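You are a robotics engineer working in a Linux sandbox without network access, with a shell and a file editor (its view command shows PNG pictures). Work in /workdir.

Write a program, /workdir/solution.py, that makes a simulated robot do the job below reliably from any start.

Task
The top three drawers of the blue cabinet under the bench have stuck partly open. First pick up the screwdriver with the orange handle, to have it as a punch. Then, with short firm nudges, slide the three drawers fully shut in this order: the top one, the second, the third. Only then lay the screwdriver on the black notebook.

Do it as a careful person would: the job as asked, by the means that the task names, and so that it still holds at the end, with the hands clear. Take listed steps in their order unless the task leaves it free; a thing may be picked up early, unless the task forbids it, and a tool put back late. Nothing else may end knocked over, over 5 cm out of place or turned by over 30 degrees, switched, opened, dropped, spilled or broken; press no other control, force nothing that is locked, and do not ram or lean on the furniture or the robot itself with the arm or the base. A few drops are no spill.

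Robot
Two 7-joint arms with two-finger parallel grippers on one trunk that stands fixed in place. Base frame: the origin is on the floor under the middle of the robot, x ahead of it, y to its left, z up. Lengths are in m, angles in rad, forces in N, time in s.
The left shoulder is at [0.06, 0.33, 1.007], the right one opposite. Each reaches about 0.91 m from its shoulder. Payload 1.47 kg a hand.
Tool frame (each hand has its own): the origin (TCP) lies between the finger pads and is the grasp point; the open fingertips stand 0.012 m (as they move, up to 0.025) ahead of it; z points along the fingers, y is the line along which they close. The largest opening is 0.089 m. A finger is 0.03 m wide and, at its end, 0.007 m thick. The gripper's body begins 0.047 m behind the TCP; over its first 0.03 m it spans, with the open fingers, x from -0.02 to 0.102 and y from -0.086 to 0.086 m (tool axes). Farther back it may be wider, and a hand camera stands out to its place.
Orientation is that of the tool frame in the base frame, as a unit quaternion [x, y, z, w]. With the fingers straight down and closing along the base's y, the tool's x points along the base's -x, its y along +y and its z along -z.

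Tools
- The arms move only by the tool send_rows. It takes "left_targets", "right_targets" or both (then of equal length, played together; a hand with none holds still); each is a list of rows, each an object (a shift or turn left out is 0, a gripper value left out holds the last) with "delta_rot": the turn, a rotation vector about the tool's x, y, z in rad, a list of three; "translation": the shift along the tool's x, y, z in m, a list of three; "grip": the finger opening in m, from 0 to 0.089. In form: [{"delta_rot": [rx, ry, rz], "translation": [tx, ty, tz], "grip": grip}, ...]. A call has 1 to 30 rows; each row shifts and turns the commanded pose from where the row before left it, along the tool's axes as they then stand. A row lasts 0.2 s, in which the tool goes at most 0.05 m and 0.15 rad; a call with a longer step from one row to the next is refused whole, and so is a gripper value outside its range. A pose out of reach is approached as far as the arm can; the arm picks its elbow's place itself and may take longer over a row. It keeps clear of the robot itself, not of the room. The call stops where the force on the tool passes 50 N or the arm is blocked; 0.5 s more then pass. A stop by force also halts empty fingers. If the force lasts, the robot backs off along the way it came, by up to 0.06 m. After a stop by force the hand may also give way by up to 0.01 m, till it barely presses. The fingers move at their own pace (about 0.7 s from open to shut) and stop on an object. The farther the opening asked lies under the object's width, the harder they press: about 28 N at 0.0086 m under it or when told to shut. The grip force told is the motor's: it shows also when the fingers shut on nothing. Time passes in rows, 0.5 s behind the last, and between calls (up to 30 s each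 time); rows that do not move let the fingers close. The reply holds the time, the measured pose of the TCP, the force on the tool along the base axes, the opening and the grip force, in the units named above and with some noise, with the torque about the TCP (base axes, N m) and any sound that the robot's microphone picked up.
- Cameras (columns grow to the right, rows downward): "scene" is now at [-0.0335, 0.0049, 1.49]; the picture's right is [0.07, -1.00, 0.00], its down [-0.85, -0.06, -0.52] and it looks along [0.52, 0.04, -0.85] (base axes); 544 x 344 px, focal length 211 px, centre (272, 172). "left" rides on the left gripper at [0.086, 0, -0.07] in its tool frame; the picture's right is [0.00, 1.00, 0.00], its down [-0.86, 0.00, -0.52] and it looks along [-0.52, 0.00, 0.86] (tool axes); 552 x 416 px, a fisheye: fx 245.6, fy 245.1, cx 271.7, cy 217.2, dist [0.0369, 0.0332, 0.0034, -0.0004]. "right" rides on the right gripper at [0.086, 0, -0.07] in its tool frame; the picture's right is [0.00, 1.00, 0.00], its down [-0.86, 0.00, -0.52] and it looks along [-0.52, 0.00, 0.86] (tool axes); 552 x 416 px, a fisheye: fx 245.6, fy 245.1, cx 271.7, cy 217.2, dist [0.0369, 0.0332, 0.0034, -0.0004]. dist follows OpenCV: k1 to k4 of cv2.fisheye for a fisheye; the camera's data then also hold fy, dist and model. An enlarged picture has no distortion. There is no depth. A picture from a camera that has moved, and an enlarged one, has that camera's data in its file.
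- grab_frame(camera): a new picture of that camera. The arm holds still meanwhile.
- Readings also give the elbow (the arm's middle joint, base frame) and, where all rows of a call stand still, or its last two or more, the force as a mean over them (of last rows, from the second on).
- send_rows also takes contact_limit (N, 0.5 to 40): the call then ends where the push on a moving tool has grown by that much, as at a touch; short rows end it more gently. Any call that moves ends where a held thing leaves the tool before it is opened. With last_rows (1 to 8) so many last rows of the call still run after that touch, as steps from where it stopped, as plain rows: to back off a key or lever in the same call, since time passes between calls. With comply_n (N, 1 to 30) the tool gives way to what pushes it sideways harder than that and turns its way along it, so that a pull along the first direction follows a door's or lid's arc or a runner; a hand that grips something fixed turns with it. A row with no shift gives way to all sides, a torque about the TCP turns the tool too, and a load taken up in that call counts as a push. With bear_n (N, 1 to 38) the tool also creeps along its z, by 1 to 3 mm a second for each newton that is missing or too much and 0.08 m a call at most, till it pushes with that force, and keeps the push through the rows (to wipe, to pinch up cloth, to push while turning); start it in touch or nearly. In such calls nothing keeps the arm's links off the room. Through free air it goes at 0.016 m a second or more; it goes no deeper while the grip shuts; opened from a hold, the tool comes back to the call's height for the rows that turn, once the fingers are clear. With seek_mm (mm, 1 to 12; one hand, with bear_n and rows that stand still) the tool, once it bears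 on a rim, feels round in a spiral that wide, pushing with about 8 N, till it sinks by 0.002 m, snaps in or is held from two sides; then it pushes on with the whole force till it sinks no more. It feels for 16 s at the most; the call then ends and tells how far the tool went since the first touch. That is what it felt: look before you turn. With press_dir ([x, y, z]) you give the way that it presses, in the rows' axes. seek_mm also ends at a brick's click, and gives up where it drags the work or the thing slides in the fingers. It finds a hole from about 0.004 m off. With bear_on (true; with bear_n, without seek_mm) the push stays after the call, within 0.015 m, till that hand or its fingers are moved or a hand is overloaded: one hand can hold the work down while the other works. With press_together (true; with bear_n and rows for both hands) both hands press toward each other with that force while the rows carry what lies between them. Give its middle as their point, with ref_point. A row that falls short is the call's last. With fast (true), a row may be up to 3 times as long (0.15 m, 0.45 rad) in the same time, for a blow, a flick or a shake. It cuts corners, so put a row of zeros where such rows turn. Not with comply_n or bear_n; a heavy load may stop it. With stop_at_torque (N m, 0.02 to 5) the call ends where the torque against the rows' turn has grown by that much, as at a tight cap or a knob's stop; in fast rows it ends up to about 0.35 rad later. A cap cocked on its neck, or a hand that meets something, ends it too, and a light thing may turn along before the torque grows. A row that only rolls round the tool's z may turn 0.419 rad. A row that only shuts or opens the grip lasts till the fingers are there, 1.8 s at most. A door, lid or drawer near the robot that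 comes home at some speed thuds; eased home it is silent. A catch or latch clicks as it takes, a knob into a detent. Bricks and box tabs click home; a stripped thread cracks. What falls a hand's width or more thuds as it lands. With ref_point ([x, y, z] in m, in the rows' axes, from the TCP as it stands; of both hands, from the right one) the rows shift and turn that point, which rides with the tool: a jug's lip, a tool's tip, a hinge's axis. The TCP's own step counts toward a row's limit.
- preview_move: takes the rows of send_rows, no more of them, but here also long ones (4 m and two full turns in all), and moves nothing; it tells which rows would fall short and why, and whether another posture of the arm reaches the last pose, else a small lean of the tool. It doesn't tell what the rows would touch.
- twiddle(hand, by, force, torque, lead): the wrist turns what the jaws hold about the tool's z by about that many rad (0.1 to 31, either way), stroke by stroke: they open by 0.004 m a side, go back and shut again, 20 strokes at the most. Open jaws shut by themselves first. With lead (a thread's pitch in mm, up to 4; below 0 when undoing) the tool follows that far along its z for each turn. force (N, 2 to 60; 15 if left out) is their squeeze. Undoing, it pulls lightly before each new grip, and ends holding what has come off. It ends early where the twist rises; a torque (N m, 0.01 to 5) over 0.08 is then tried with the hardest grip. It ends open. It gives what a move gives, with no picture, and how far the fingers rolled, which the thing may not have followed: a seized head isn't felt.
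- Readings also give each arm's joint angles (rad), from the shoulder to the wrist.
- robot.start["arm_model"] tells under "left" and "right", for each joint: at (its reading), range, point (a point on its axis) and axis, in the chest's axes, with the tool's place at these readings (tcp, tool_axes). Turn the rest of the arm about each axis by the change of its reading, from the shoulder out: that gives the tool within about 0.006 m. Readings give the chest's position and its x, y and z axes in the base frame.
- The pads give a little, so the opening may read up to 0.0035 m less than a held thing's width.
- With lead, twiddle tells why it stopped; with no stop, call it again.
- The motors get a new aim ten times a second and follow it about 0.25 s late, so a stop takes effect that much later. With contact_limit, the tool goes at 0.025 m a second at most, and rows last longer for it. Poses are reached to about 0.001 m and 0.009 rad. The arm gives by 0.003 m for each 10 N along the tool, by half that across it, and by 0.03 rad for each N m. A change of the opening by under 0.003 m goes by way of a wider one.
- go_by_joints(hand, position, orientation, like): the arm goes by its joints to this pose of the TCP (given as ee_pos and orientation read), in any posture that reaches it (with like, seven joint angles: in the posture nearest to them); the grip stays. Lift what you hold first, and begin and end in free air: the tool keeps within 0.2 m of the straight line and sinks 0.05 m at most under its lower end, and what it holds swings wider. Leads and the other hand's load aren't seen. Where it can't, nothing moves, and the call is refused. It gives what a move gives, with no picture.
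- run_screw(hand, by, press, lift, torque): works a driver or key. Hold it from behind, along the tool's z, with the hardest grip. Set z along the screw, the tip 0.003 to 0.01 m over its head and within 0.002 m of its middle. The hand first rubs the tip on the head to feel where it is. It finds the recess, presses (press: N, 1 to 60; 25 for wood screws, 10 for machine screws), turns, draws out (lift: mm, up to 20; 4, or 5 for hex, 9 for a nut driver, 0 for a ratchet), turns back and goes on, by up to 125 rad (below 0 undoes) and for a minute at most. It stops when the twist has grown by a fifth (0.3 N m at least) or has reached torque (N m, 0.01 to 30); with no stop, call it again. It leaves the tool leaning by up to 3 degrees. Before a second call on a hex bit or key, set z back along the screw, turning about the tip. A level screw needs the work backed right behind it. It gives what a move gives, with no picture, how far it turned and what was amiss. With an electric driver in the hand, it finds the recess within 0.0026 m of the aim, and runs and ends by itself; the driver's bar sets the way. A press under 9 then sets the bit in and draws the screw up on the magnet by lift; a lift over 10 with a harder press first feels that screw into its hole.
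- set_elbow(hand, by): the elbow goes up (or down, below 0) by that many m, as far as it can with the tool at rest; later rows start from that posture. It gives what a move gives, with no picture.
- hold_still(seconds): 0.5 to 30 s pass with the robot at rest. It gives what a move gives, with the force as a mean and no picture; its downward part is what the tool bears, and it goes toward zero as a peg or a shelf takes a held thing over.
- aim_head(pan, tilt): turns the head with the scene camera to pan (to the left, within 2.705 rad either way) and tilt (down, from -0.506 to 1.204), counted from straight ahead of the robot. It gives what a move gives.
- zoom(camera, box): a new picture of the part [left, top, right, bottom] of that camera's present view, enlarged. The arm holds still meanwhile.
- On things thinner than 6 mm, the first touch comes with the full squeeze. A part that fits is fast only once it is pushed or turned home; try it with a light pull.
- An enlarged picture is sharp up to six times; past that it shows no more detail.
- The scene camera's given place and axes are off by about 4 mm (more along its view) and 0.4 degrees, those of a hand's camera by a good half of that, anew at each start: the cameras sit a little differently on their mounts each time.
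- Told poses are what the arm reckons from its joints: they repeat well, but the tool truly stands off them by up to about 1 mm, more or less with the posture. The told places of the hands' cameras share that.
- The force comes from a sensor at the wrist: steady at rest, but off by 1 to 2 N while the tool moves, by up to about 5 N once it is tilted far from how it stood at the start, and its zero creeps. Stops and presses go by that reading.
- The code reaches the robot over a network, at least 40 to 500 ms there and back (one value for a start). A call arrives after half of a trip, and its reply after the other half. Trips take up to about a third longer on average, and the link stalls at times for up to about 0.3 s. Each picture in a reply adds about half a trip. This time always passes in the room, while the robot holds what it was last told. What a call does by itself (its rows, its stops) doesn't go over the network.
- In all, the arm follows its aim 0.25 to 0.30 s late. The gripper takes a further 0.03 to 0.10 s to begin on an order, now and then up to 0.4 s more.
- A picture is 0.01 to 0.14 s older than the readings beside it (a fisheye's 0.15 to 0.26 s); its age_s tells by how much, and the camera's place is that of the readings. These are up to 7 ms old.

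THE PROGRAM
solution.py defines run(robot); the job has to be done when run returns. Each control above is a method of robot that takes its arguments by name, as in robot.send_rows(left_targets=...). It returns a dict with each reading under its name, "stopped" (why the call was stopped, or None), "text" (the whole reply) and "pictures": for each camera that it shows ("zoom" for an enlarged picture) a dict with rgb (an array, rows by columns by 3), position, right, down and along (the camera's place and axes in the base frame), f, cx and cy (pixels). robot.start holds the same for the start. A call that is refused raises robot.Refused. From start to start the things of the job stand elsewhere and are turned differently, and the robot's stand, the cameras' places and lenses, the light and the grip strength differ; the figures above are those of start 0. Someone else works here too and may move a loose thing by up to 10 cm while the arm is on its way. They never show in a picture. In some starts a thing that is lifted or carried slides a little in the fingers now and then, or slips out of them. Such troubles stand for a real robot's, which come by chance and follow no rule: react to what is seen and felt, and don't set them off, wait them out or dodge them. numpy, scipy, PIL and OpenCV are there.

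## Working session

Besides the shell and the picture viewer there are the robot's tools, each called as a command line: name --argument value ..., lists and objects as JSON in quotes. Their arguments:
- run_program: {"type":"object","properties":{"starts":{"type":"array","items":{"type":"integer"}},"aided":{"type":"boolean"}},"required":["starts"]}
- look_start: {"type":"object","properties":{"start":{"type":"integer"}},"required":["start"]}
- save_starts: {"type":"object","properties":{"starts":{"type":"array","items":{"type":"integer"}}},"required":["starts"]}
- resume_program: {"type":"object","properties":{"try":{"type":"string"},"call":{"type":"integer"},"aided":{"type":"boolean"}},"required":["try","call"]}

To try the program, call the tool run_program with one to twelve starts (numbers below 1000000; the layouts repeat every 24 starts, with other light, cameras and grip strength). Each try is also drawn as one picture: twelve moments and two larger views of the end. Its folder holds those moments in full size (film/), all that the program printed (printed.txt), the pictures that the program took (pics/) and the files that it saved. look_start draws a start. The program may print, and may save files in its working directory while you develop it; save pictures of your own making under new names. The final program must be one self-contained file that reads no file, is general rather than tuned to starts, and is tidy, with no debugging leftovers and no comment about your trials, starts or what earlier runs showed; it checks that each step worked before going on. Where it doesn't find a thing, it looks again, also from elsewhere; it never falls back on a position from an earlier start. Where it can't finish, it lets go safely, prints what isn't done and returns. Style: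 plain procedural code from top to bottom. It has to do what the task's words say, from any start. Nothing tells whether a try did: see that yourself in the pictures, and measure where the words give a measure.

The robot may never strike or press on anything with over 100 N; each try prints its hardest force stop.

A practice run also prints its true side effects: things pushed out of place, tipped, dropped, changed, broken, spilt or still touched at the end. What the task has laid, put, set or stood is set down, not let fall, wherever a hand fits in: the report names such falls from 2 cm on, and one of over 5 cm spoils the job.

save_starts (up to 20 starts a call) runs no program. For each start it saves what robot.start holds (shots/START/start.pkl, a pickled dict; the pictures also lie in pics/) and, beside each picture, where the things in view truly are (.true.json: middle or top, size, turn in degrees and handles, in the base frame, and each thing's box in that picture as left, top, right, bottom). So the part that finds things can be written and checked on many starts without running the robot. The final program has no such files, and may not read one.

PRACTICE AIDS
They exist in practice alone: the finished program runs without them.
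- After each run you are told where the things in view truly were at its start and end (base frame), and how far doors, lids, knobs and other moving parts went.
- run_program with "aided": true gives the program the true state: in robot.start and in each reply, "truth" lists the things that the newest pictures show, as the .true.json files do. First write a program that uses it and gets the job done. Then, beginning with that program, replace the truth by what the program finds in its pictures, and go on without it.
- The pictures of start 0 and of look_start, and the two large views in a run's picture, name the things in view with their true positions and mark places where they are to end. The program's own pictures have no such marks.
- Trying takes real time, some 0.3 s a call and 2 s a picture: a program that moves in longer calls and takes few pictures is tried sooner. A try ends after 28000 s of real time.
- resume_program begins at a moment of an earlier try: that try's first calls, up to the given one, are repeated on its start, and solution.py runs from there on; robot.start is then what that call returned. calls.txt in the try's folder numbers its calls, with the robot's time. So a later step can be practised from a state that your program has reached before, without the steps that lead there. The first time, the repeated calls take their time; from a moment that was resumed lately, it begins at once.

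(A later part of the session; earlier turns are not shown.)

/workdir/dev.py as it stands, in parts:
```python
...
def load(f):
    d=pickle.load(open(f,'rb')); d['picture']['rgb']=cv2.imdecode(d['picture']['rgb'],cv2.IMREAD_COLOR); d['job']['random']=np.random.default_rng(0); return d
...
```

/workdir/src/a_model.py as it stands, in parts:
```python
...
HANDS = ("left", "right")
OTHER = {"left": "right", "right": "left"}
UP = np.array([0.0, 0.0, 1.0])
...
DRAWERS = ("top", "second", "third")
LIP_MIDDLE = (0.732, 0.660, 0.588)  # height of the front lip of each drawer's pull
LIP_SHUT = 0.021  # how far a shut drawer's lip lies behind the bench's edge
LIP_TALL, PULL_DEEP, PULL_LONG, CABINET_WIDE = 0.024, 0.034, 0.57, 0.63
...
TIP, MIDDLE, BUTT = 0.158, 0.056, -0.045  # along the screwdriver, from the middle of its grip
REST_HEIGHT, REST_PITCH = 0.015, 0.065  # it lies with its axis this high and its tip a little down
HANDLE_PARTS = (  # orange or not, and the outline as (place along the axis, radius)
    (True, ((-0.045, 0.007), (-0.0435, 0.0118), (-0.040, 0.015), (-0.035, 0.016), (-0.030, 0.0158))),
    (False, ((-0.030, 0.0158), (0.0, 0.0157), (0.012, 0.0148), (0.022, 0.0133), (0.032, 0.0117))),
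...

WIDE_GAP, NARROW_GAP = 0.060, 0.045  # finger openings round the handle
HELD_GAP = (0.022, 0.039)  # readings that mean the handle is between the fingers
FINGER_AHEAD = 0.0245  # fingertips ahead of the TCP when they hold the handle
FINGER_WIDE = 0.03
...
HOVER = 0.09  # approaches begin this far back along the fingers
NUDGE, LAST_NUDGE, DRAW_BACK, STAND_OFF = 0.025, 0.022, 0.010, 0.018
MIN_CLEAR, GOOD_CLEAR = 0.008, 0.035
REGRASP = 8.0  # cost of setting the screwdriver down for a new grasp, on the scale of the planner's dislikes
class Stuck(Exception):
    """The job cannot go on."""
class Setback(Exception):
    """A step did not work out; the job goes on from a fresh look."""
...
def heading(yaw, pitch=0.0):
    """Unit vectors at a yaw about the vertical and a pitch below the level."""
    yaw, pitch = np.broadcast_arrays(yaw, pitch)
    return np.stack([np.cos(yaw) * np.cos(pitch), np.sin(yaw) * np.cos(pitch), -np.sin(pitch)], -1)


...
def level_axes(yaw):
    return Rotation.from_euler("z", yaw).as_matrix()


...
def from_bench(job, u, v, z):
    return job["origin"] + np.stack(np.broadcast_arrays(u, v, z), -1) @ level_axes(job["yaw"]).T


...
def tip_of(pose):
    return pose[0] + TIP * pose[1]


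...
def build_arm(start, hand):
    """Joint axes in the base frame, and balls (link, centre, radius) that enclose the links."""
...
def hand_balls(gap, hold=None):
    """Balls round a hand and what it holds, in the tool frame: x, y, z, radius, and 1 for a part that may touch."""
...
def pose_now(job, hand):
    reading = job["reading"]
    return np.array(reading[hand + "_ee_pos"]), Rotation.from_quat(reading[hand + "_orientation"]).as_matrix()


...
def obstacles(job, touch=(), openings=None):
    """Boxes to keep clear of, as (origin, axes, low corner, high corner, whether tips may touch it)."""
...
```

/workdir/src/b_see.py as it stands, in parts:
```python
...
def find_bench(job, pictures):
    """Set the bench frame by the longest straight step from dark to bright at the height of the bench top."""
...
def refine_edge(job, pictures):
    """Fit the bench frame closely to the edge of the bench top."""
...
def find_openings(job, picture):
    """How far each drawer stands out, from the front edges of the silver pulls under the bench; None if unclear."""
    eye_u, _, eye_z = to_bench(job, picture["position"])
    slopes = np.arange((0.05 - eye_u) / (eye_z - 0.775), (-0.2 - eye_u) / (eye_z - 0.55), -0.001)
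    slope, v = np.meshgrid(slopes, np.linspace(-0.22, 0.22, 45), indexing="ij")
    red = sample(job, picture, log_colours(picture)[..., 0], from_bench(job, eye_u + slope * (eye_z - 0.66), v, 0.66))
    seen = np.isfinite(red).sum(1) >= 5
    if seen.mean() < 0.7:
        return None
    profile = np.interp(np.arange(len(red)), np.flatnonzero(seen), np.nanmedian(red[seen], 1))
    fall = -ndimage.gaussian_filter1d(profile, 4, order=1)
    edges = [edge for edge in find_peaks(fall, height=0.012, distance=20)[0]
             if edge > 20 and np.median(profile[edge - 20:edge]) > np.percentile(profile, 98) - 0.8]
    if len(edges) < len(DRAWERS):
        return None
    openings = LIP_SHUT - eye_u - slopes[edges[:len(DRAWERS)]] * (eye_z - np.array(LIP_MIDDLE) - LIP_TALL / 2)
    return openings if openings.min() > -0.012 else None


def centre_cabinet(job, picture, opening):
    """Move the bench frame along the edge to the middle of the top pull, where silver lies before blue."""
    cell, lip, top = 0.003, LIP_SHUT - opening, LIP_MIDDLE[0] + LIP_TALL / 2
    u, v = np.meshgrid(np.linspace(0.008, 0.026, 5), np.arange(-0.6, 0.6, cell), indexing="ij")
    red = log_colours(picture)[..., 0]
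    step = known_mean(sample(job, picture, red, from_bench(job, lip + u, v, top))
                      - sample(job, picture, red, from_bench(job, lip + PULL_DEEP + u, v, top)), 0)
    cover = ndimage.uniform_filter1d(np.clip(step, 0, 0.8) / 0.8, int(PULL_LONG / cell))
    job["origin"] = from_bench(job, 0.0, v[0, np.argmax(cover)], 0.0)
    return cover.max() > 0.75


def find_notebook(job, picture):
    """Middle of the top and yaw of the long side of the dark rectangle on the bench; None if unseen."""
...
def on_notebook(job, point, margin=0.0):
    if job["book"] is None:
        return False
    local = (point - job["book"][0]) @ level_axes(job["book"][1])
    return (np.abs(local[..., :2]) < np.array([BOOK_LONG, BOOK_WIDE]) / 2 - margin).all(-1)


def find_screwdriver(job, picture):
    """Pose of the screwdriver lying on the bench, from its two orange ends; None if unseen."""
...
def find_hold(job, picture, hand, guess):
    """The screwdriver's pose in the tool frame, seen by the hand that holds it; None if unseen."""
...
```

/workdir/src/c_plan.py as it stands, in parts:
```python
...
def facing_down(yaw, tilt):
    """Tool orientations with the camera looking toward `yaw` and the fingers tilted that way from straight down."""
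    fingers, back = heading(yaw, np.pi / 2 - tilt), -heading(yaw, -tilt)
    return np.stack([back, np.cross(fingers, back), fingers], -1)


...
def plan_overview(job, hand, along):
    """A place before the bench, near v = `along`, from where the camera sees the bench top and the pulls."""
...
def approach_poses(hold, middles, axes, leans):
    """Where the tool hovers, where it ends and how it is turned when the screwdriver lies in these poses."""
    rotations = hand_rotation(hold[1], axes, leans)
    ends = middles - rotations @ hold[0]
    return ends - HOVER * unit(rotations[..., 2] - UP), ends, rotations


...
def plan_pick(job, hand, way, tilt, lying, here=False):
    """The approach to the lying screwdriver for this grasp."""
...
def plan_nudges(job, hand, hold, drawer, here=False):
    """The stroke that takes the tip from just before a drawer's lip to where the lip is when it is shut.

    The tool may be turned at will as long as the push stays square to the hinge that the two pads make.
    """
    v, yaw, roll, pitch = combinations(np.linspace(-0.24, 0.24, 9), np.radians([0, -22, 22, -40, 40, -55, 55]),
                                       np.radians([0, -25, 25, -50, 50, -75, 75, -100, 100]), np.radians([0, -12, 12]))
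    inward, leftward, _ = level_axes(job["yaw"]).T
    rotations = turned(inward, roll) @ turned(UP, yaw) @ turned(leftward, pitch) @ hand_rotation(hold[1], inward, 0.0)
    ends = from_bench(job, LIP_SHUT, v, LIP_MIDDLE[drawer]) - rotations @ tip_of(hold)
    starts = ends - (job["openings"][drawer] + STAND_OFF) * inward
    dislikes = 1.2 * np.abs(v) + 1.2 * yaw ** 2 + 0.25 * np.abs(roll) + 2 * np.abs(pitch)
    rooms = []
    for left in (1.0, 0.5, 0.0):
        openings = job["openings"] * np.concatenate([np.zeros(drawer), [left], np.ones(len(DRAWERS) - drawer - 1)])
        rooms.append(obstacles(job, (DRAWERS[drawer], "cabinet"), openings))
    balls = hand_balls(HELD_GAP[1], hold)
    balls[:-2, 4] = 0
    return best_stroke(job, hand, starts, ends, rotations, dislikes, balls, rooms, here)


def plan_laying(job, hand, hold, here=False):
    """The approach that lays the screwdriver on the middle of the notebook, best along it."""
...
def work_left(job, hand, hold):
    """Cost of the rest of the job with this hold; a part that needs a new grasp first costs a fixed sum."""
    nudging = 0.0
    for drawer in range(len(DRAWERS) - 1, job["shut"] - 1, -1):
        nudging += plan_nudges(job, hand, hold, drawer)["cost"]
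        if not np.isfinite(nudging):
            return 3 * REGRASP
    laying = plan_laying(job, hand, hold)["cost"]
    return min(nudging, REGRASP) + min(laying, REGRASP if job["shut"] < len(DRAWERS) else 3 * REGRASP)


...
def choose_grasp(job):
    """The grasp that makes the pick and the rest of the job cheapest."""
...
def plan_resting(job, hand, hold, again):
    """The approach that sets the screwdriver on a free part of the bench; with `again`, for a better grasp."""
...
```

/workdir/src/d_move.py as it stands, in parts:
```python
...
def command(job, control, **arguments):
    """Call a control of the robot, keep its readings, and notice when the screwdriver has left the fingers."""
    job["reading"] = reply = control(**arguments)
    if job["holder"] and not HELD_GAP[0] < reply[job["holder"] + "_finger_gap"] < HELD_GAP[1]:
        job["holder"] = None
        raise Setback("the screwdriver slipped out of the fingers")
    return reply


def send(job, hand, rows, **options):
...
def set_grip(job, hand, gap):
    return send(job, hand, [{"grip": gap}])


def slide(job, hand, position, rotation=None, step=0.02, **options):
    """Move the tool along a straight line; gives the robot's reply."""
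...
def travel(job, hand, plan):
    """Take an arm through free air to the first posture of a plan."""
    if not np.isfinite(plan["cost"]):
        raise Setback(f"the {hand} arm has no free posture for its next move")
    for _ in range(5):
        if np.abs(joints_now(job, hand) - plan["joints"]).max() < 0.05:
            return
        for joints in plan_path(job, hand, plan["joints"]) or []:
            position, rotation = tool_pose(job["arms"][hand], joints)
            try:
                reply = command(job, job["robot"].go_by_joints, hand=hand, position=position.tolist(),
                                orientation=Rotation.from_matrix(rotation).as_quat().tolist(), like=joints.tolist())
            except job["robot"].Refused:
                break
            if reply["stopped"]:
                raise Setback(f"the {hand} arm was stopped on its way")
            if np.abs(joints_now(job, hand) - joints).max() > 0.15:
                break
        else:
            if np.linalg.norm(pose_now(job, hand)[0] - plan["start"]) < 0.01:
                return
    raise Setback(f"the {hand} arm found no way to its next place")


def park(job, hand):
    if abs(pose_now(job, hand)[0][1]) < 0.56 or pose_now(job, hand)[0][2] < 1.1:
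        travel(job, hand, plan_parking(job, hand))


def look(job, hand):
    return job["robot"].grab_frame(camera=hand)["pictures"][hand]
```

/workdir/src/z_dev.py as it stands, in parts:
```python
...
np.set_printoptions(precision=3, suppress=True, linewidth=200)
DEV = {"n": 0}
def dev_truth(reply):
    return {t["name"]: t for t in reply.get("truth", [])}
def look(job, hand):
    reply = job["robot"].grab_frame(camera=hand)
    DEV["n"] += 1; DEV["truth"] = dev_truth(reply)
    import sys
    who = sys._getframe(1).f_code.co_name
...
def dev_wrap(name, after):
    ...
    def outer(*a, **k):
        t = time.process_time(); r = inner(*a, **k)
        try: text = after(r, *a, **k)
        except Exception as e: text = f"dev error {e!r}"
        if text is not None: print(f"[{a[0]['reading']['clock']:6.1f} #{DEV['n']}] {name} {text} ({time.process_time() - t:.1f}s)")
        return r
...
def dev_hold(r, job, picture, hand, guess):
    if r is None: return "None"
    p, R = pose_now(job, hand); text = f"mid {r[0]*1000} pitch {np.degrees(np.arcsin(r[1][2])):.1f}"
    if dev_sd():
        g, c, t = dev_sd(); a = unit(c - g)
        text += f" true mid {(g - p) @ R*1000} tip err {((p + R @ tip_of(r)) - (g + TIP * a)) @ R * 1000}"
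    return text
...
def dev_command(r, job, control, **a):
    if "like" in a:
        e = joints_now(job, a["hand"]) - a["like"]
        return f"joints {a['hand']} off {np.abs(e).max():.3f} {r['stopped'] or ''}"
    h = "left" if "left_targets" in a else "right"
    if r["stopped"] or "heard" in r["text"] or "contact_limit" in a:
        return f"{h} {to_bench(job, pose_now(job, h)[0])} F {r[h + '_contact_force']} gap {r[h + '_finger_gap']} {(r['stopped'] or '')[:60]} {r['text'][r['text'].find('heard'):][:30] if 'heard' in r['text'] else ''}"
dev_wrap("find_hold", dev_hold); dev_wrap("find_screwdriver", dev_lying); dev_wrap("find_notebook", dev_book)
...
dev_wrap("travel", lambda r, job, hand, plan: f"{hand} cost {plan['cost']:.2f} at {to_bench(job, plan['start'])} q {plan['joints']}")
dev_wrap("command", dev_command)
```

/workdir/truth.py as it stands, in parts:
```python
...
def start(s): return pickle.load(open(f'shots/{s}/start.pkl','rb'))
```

View /workdir/m.png

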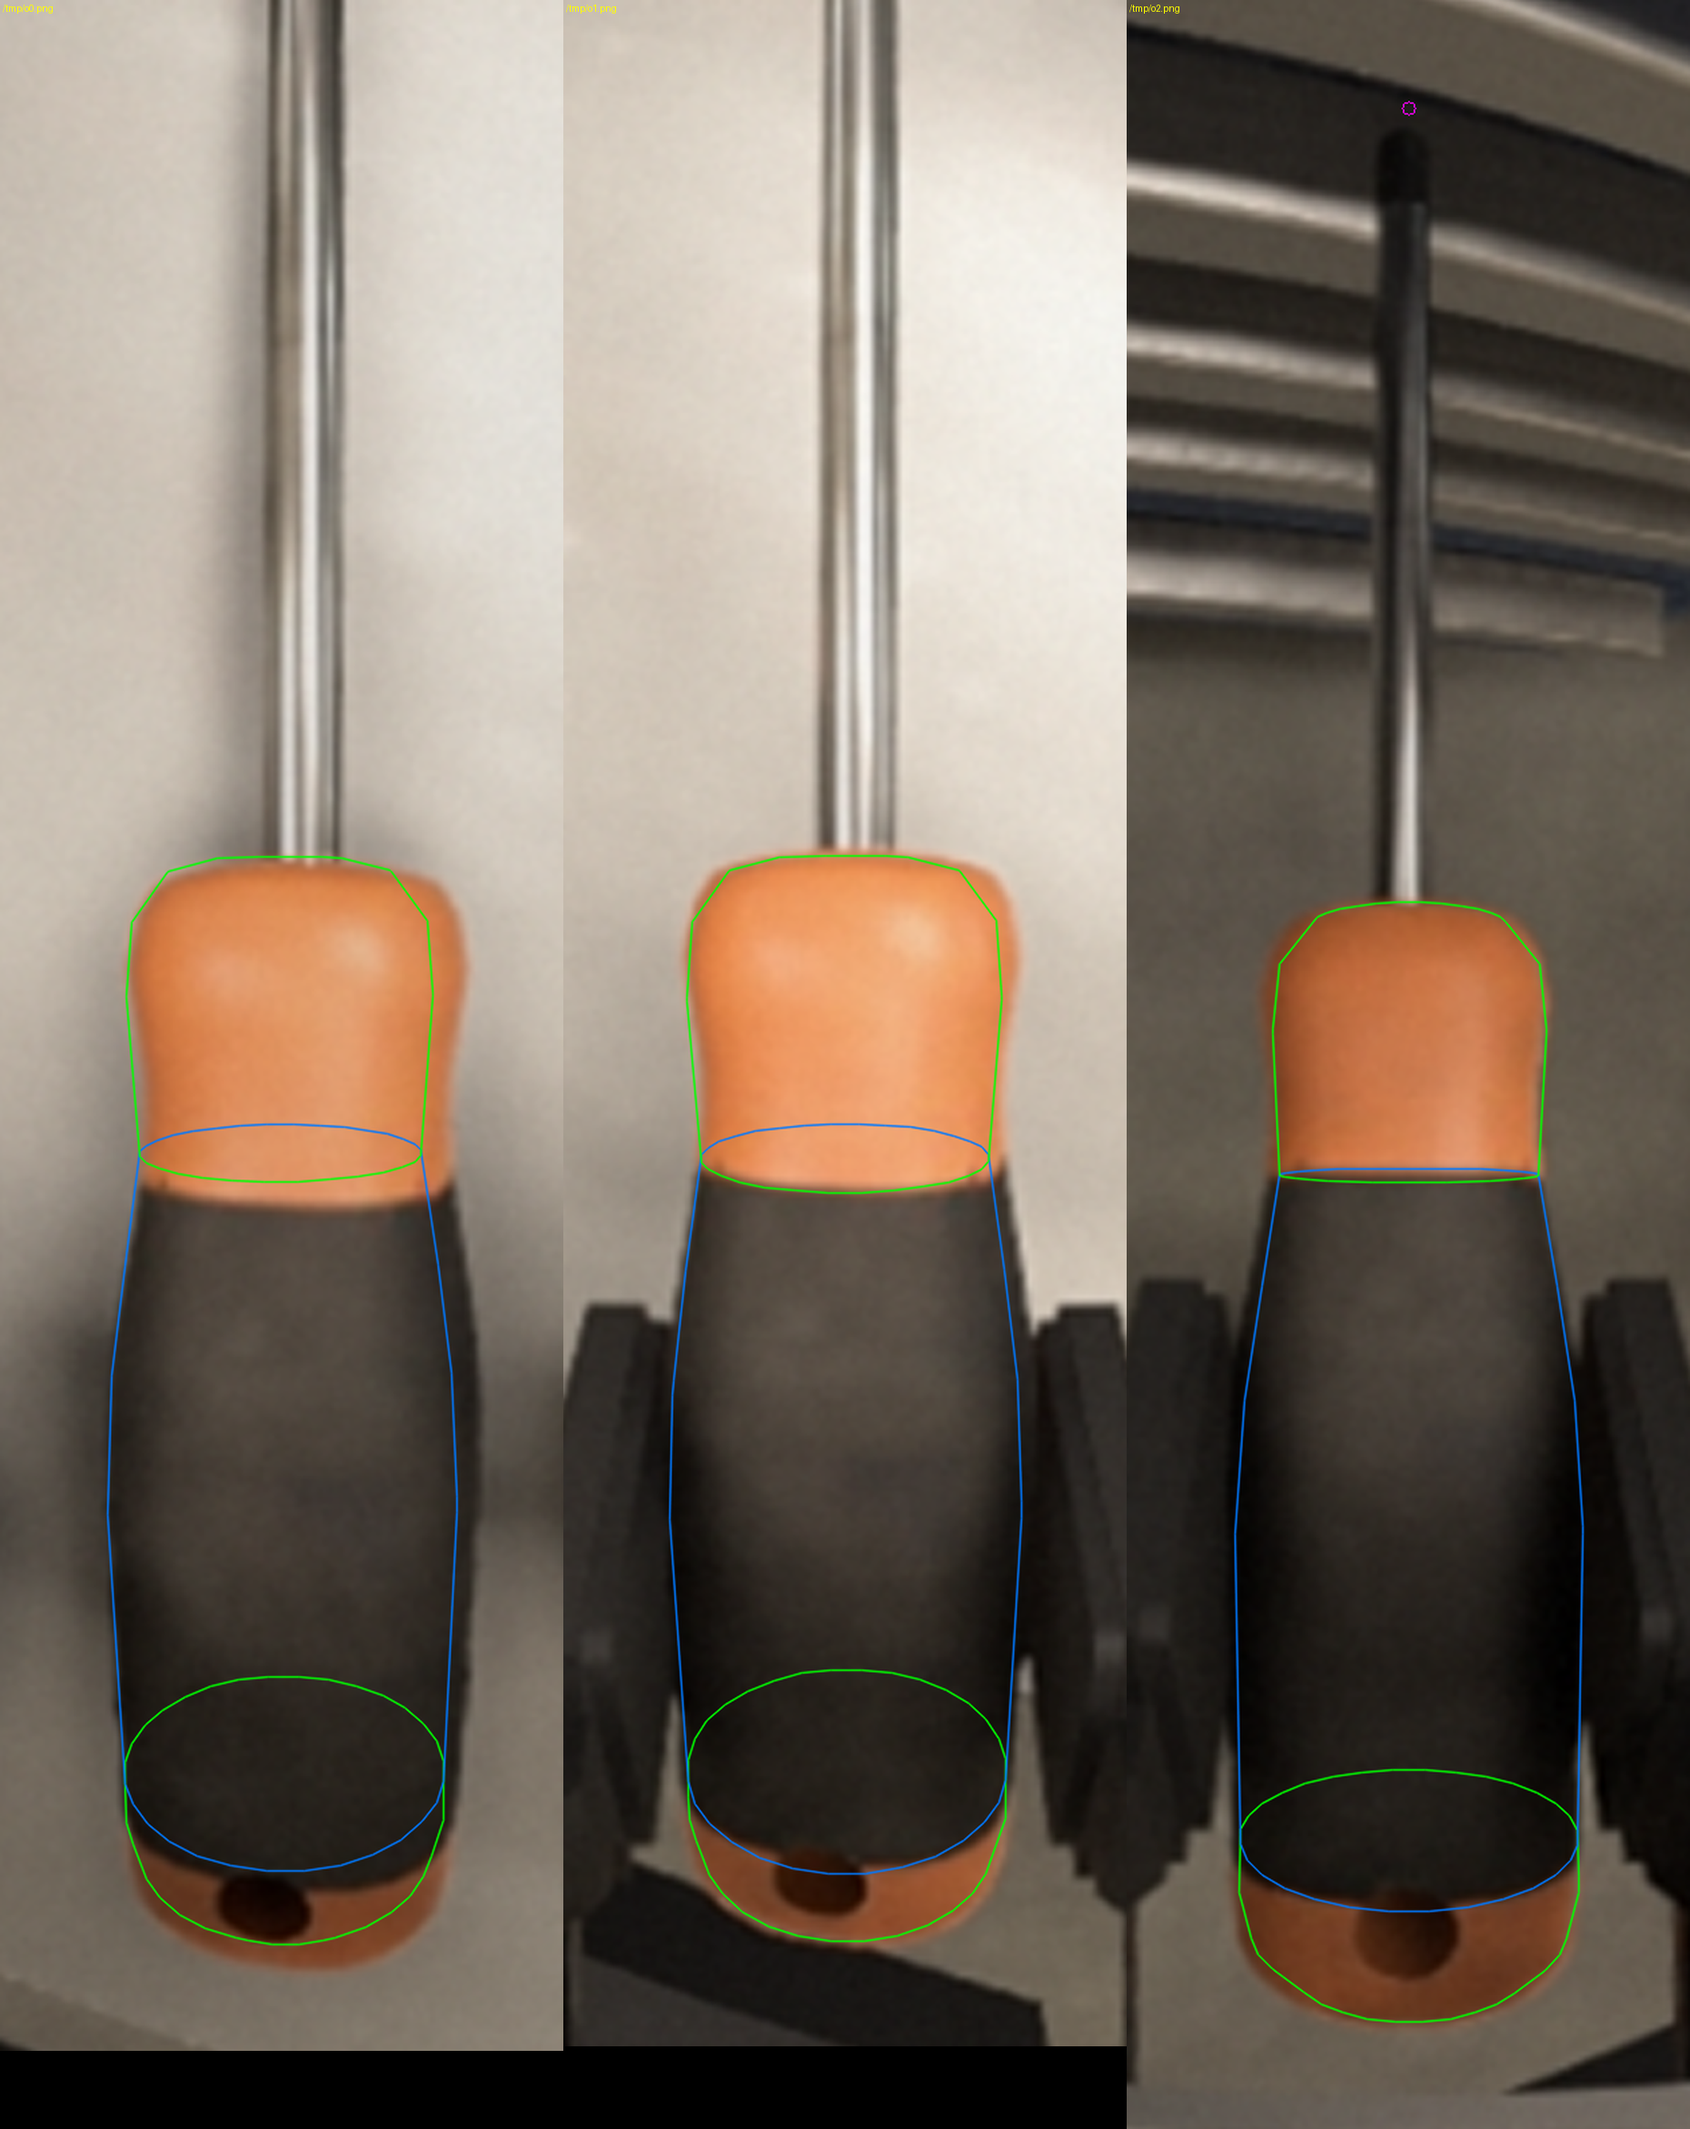

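View /workdir/m2.png

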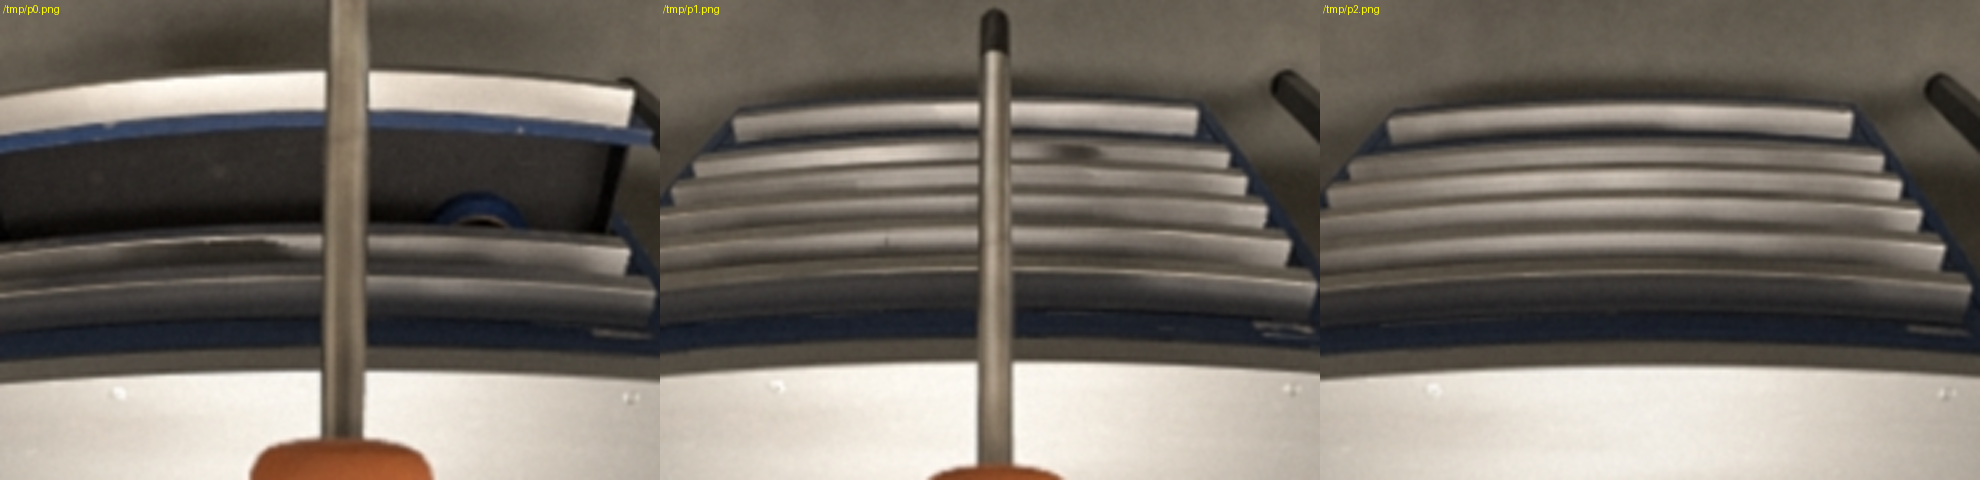

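```bash
cd /workdir; python3 - <<'E'
s=open('/workdir/src/a_model.py').read()
old=s[s.index('    (True, ((-0.045'):s.index(')\n\nWIDE_GAP')]
new='''    (True, ((-0.045, 0.007), (-0.0435, 0.0118), (-0.040, 0.015), (-0.035, 0.016), (-0.030, 0.0162))),
    (False, ((-0.030, 0.0162), (0.0, 0.0165), (0.012, 0.0157), (0.022, 0.0142), (0.032, 0.0126))),
    (True, ((0.032, 0.0126), (0.046, 0.0134), (0.051, 0.0132), (0.0545, 0.011), (0.056, 0.006))),
'''
s=s.replace(old,new)
s=s.replace('NUDGE, LAST_NUDGE, DRAW_BACK, STAND_OFF = 0.025, 0.022, 0.010, 0.018','''NUDGE, DRAW_BACK, STAND_OFF = 0.025, 0.010, 0.018
EASE = 0.008  # the nudges end this far short of home, and a light touch does the rest''')
open('/workdir/src/a_model.py','w').write(s)

s=open('/workdir/src/b_see.py').read()
old=s[s.index('    fall = -ndimage'):s.index('def centre_cabinet')]
new='''    edges = slopes[find_peaks(-ndimage.gaussian_filter1d(profile, 3, order=1), height=0.008)[0]]
    openings, beyond = [], np.inf
    for height in LIP_MIDDLE:
        lips = eye_u + edges[edges < beyond] * (eye_z - height - LIP_TALL / 2)
        lips = lips[lips < LIP_SHUT + 0.006]
        if not len(lips):
            return None
        openings.append(LIP_SHUT - lips[0])
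        beyond = (lips[0] - 0.005 - eye_u) / (eye_z - height + LIP_TALL / 2)
    return np.array(openings)


'''
s=s.replace(old,new)
open('/workdir/src/b_see.py','w').write(s)

s=open('/workdir/src/c_plan.py').read()
s=s.replace("np.radians([0, -12, 12]))","np.radians([0, -9, 9]))").replace("0.25 * np.abs(roll) + 2 * np.abs(pitch)","0.25 * np.abs(roll) + 7 * np.abs(pitch)")
old=s[s.index("        openings = job[\"openings\"] * np.concatenate"):s.index("    balls = hand_balls(HELD_GAP[1], hold)")]
new='''        openings = job["openings"] * np.concatenate([np.zeros(drawer), [left], np.ones(len(DRAWERS) - drawer - 1)])
        rooms.append(obstacles(job, ("cabinet", *DRAWERS[:drawer + 1]), openings))
'''
s=s.replace(old,new)
s=s.replace('for drawer in range(len(DRAWERS) - 1, job["shut"] - 1, -1):','for drawer in np.flatnonzero(~job["shut"])[::-1]:')
s=s.replace('min(laying, REGRASP if job["shut"] < len(DRAWERS) else 3 * REGRASP)','min(laying, 3 * REGRASP if job["shut"].all() else REGRASP)')
open('/workdir/src/c_plan.py','w').write(s)

s=open('/workdir/src/d_move.py').read()
s=s.replace('''    """Call a control of the robot, keep its readings, and notice when the screwdriver has left the fingers."""''','''    """Call a control of the robot, keep its readings, and notice a lost screwdriver or an unwanted stop."""''')
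s=s.replace('''        raise Setback("the screwdriver slipped out of the fingers")
''','''        raise Setback("the screwdriver slipped out of the fingers")
    if reply["stopped"] and "contact_limit" not in arguments:
        raise Setback(f"a move was {reply['stopped']}")
''')
s=s.replace('''                reply = command(job, job["robot"].go_by_joints, hand=hand, position=position.tolist(),
                                orientation=''','''                command(job, job["robot"].go_by_joints, hand=hand, position=position.tolist(),
                        orientation=''')
s=s.replace('''            if reply["stopped"]:
                raise Setback(f"the {hand} arm was stopped on its way")
''','')
open('/workdir/src/d_move.py','w').write(s)
E
cat > src/e_steps.py <<'E'
# ---------------------------------------------------------------- the steps of the job

def find_workplace(job):
    """Find the bench's edge and the cabinet; if they are not in view, swing the hands' cameras about."""
    if find_bench(job, [job["robot"].start["pictures"][hand] for hand in HANDS]):
        return
    for yaw, tilt in ((0.0, 0.3), (0.5, 0.0), (-0.5, 0.0), (0.0, -0.3)):
        for hand in HANDS:
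            slide(job, hand, pose_now(job, hand)[0], facing_down(yaw, tilt))
        if find_bench(job, [look(job, hand) for hand in HANDS]):
            return
    raise Stuck("the bench and the cabinet were not found")


def overview(job, hand, along):
    """Look over the bench from before it, and note where the drawers and the things are. Tells what was seen."""
    park(job, OTHER[hand])
    travel(job, hand, plan_overview(job, hand, along))
    picture = look(job, hand)
    refine_edge(job, [picture])
    seen = {"openings": find_openings(job, picture), "book": find_notebook(job, picture)}
    if seen["openings"] is not None:
        job["centred"] = job["centred"] or centre_cabinet(job, picture, seen["openings"][0])
        job["shut"] &= seen["openings"] < 0.015
        job["openings"] = np.where(job["shut"], 0.0, np.maximum(seen["openings"], 0.0))
    if seen["book"] is not None:
        job["book"] = seen["book"]
    if not job["holder"]:
        seen["lying"] = find_screwdriver(job, picture)
        job["lying"] = seen["lying"] or job["lying"]
    return {name for name, value in seen.items() if value is not None}


def survey(job, *wanted):
    """Look from one place after another until all that is wanted has been seen."""
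    missing = set(wanted)
    for along in (0.05, 0.3, -0.2, 0.15, -0.08, 0.42, -0.35):
        side = from_bench(job, -0.25, along, 0.0)[1]
        if job["holder"]:
            job["hand"] = job["holder"]
        elif job["hand"] is None or abs(side) > 0.25:
            job["hand"] = "left" if side > 0 else "right"
        missing -= overview(job, job["hand"], along)
        if not missing:
            return
    names = {"openings": "the drawers' pulls", "book": "the notebook", "lying": "the screwdriver"}
    raise Stuck(" and ".join(names[name] for name in sorted(missing)) + " could not be found")


def see_hold(job):
    """Measure how the screwdriver sits in the fingers now."""
    hand = job["holder"]
    for _ in range(2):
        hold = find_hold(job, look(job, hand), hand, job["hold"])
        if hold is not None:
            job["hold"] = hold
            return
        command(job, job["robot"].hold_still, seconds=0.5)
    raise Setback("the handle is not to be made out in the fingers")


def same_pose(first, second, distance, angle):
    return np.linalg.norm(first[0] - second[0]) < distance and first[1] @ second[1] > np.cos(angle)


def pick_up(job):
    """Take the screwdriver by its grip."""
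    if job["lying"] is None:
        survey(job, "lying")
    grasp = choose_grasp(job)
    lying, job["lying"] = job["lying"], None
    if grasp is None:
        raise Setback("no grasp reaches the screwdriver")
    hand = job["hand"] = grasp[0]
    park(job, OTHER[hand])
    plan = plan_pick(job, *grasp, lying, here=True)
    set_grip(job, hand, plan["gap"])
    travel(job, hand, plan)

    seen = find_screwdriver(job, look(job, hand))
    if seen is None or not same_pose(seen, lying, 0.02, 0.2):
        job["lying"] = seen
        raise Setback("the screwdriver is not where it was")
    above, grip, rotation = approach_poses(plan["hold"], *seen, plan["lean"])
    slide(job, hand, above + 0.4 * (grip - above), rotation)
    slide(job, hand, grip, rotation, contact_limit=6)
    there = find_screwdriver(job, look(job, hand))
    if (np.linalg.norm(pose_now(job, hand)[0] - grip) > 0.005 or there is None
            or not same_pose(there, seen, 0.01, 0.15)):
        slide(job, hand, above)
        raise Setback("the fingers did not come down round the handle")

    if not HELD_GAP[0] < set_grip(job, hand, 0.0)[hand + "_finger_gap"] < HELD_GAP[1]:
        set_grip(job, hand, plan["gap"])
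        slide(job, hand, above)
        raise Setback("the fingers did not close on the handle")
    job["holder"], job["hold"] = hand, plan["hold"]
    see_hold(job)
    slide(job, hand, above)
    see_hold(job)


def nudge_home(job, plan, home, drawer):
    """Nudge a drawer along the planned stroke until the tip is at `home`, where the shut drawer's lip belongs."""
    hand, inward, rotation = job["holder"], heading(job["yaw"]), plan["rotation"]

    def tool_place(short):
        return home - short * inward - rotation @ tip_of(job["hold"])

    stops = np.linspace(job["openings"][drawer], EASE, 1 + max(int(np.ceil((job["openings"][drawer] - EASE) / NUDGE)), 0))
    clicked = False
    for before, after in zip(stops, stops[1:]):
        see_hold(job)
        if np.linalg.norm(tool_place(0.0) - plan["end"]) > 0.012:
            return
        slide(job, hand, tool_place(before + DRAW_BACK), rotation)
        clicked |= "click" in slide(job, hand, tool_place(after), rotation, step=0.045)["text"]
        job["openings"][drawer] = after
        clicked |= "click" in slide(job, hand, tool_place(after + DRAW_BACK), rotation)["text"]
    slide(job, hand, tool_place(EASE), rotation)
    touch = slide(job, hand, tool_place(-EASE), rotation, step=0.0015, contact_limit=5)
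    felt = touch["stopped"] and np.linalg.norm(tool_place(0.0) - pose_now(job, hand)[0]) < 0.006
    if not (felt or clicked or "click" in touch["text"]):
        raise Setback(f"the {DRAWERS[drawer]} drawer was neither felt nor heard to come home")
    job["openings"][drawer], job["shut"][drawer] = 0.0, True
    slide(job, hand, tool_place(0.04), rotation)


def shut_drawer(job):
    """Bring the tip before the highest open drawer and nudge it. Gives False if this hold cannot do it."""
    hand, drawer = job["holder"], int(np.argmin(job["shut"]))
    plan = plan_nudges(job, hand, job["hold"], drawer, here=True)
    if not np.isfinite(plan["cost"]):
        return False
    travel(job, hand, plan)
    try:
        nudge_home(job, plan, plan["end"] + plan["rotation"] @ tip_of(job["hold"]), drawer)
    except Setback:
        slide(job, hand, plan["start"], plan["rotation"])
        survey(job, "openings")
        raise
    return True


def set_down(job, plan):
    """From above its place, lower the screwdriver until it rests, let go and rise."""
    hand = job["holder"]
    above, rest, rotation = approach_poses(job["hold"], *plan["lying"], plan["lean"])
    slide(job, hand, rest + 0.25 * (above - rest), rotation)
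    stopped = slide(job, hand, rest - 0.007 * UP, rotation, step=0.002, contact_limit=4)["stopped"]
    if not stopped or pose_now(job, hand)[0][2] > rest[2] + 0.012:
        slide(job, hand, above)
        raise Setback("the screwdriver did not come to rest where it should")
    job["holder"] = None
    set_grip(job, hand, NARROW_GAP)
    slide(job, hand, above)
    job["lying"] = find_screwdriver(job, look(job, hand))


def rest_on_bench(job, again=True):
    """Set the screwdriver on a free part of the bench; with `again`, where a better grasp can take it."""
    plan = plan_resting(job, job["holder"], job["hold"], again)
    travel(job, job["holder"], plan)
    see_hold(job)
    set_down(job, plan)


def lay_on_notebook(job):
    """Lay the screwdriver on the notebook. Gives False if this hold cannot do it."""
    hand = job["holder"]
    plan = plan_laying(job, hand, job["hold"], here=True)
    if not np.isfinite(plan["cost"]):
        return False
    travel(job, hand, plan)
    planned, hold = job["book"], job["hold"]
    seen = find_notebook(job, look(job, hand))
    if seen is None:
        survey(job, "book")
        raise Setback("the notebook is not where it was")
    job["book"] = seen
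    see_hold(job)
    if (np.linalg.norm(seen[0] - planned[0]) > 0.025 or abs(np.sin(seen[1] - planned[1])) > 0.2
            or not same_pose(hold, job["hold"], 0.012, 0.12)):
        raise Setback("the notebook or the screwdriver has shifted")
    plan["lying"] = (plan["lying"][0] + seen[0] - planned[0], plan["lying"][1])
    set_down(job, plan)
    return True


def next_step(job):
    """Do whatever comes next; gives True when the job is seen to be done."""
    if job["holder"] is None:
        pick_up(job)
    elif not job["shut"].all():
        if not shut_drawer(job):
            rest_on_bench(job)
        elif job["shut"].all():
            survey(job, "book")
    elif not lay_on_notebook(job):
        rest_on_bench(job)
    else:
        survey(job, "book", "lying")
        ends = job["lying"][0] + np.outer([BUTT / 2, 2 * MIDDLE], job["lying"][1])
        return job["shut"].all() and on_notebook(job, ends).all()
    return False


def run(robot):
    job = {"robot": robot, "reading": robot.start, "arms": {hand: build_arm(robot.start, hand) for hand in HANDS},
           "random": np.random.default_rng(0), "hand": None, "centred": False,
           "openings": np.full(len(DRAWERS), 0.14), "shut": np.zeros(len(DRAWERS), bool),
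           "book": None, "lying": None, "holder": None, "hold": None}
    try:
        find_workplace(job)
        survey(job, "openings", "book", "lying")
        setbacks = 0
        for _ in range(40):
            try:
                if next_step(job):
                    for hand in HANDS:
                        park(job, hand)
                    print("Done: the three drawers are shut and the screwdriver lies on the notebook.")
                    return
            except Setback as setback:
                print(f"Trying again: {setback}.")
                setbacks += 1
                if setbacks > 8:
                    break
        raise Stuck("too many steps went wrong")
    except (Stuck, Setback) as reason:
        print(f"Not done, as {reason}.")
E
python3 - <<'E'
s=open('/workdir/src/z_dev.py').read()
s=s.replace('DEV = {"n": 0}','''DEV = {"n": 0}
import builtins
def log(text):
    with open("log.txt", "a") as f: f.write(text + "\\n")
def print(text):
    builtins.print(text); log(">>> " + text)''')
s=s.replace('if text is not None: print(','if text is not None: log(')
s=s.replace('''text += f" true mid {(g - p) @ R*1000} tip err {((p + R @ tip_of(r)) - (g + TIP * a)) @ R * 1000}"''','''text += f" true mid {(g - p) @ R*1000} pitch {np.degrees(np.arcsin((a @ R)[2]) + REST_PITCH):.1f} y {(a @ R)[1]:.2f} " + " ".join(f"{x['now']}" for n, x in DEV["truth"].items() if "drawer" in n)''')
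s=s.replace("""r['text'][r['text'].find('heard'):][:30] if""","""r['text'][r['text'].find('heard'):][:40].splitlines()[0] if""").replace("(r['stopped'] or '')[:60]","(r['stopped'] or '')[:18]")
s=s.replace('''dev_wrap("command", dev_command)''','''dev_wrap("command", dev_command)
def dev_nudges(r, job, hand, hold, drawer, here=False):
    if here and "index" in r:
        R = level_axes(job["yaw"]).T @ r["rotation"]
        return f"{drawer} cost {r['cost']:.2f} axis {R @ hold[1]} fingers {R[:, 2]} hinge load {np.cross(R @ hold[1], R[:, 1])[0]:.2f}"
dev_wrap("plan_nudges", dev_nudges)''')
open('/workdir/src/z_dev.py','w').write(s)
s=open('/workdir/t_plan.py').read().replace('shut=0','shut=np.zeros(3,bool)'); open('/workdir/t_plan.py','w').write(s)
E
python3 - <<'E'
from dev import *
for f in sorted(glob.glob('runs/01[01]_start11/look*overview*')):
    d=load(f); print(f[-22:],find_openings(d['job'],d['picture']),[x['now'] for n,x in d['truth'].items() if 'drawer' in n])
E
./build.sh dev
```

```text
/look_001_overview.pkl [0.08  0.1   0.121] [0.08, 0.1, 0.12]
/look_002_overview.pkl [0.033 0.051 0.078] [0.08, 0.1, 0.12]
/look_003_overview.pkl [0.078 0.098 0.12 ] [0.08, 0.1, 0.12]
/look_004_overview.pkl [0.034 0.051 0.077] [0.08, 0.1, 0.12]
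/look_005_overview.pkl [0.078 0.098 0.119] [0.08, 0.1, 0.12]
/look_006_overview.pkl [0.08  0.098 0.118] [0.08, 0.1, 0.12]
/look_007_overview.pkl [0.079 0.098 0.119] [0.08, 0.1, 0.12]
/look_001_overview.pkl [0.08 0.1  0.12] [0.08, 0.1, 0.12]
/look_013_overview.pkl [-0.     0.001  0.119] [-0.0, -0.0, 0.12]
/look_014_overview.pkl [0.002 0.001 0.121] [-0.0, -0.0, 0.12]
/look_015_overview.pkl [-0.002 -0.003  0.118] [-0.0, -0.0, 0.12]
/look_023_overview.pkl [0.004 0.003 0.002] [-0.0, -0.0, -0.0]
/look_028_overview.pkl [ 0.001  0.001 -0.001] [-0.0, -0.0, -0.0]
/look_032_overview.pkl [ 0.001  0.001 -0.001] [-0.0, -0.0, -0.0]
/look_035_overview.pkl [ 0.002 -0.    -0.001] [-0.0, -0.0, -0.0]
/look_039_overview.pkl [ 0.004 -0.     0.   ] [-0.0, -0.0, -0.0]
1166 solution.py
```

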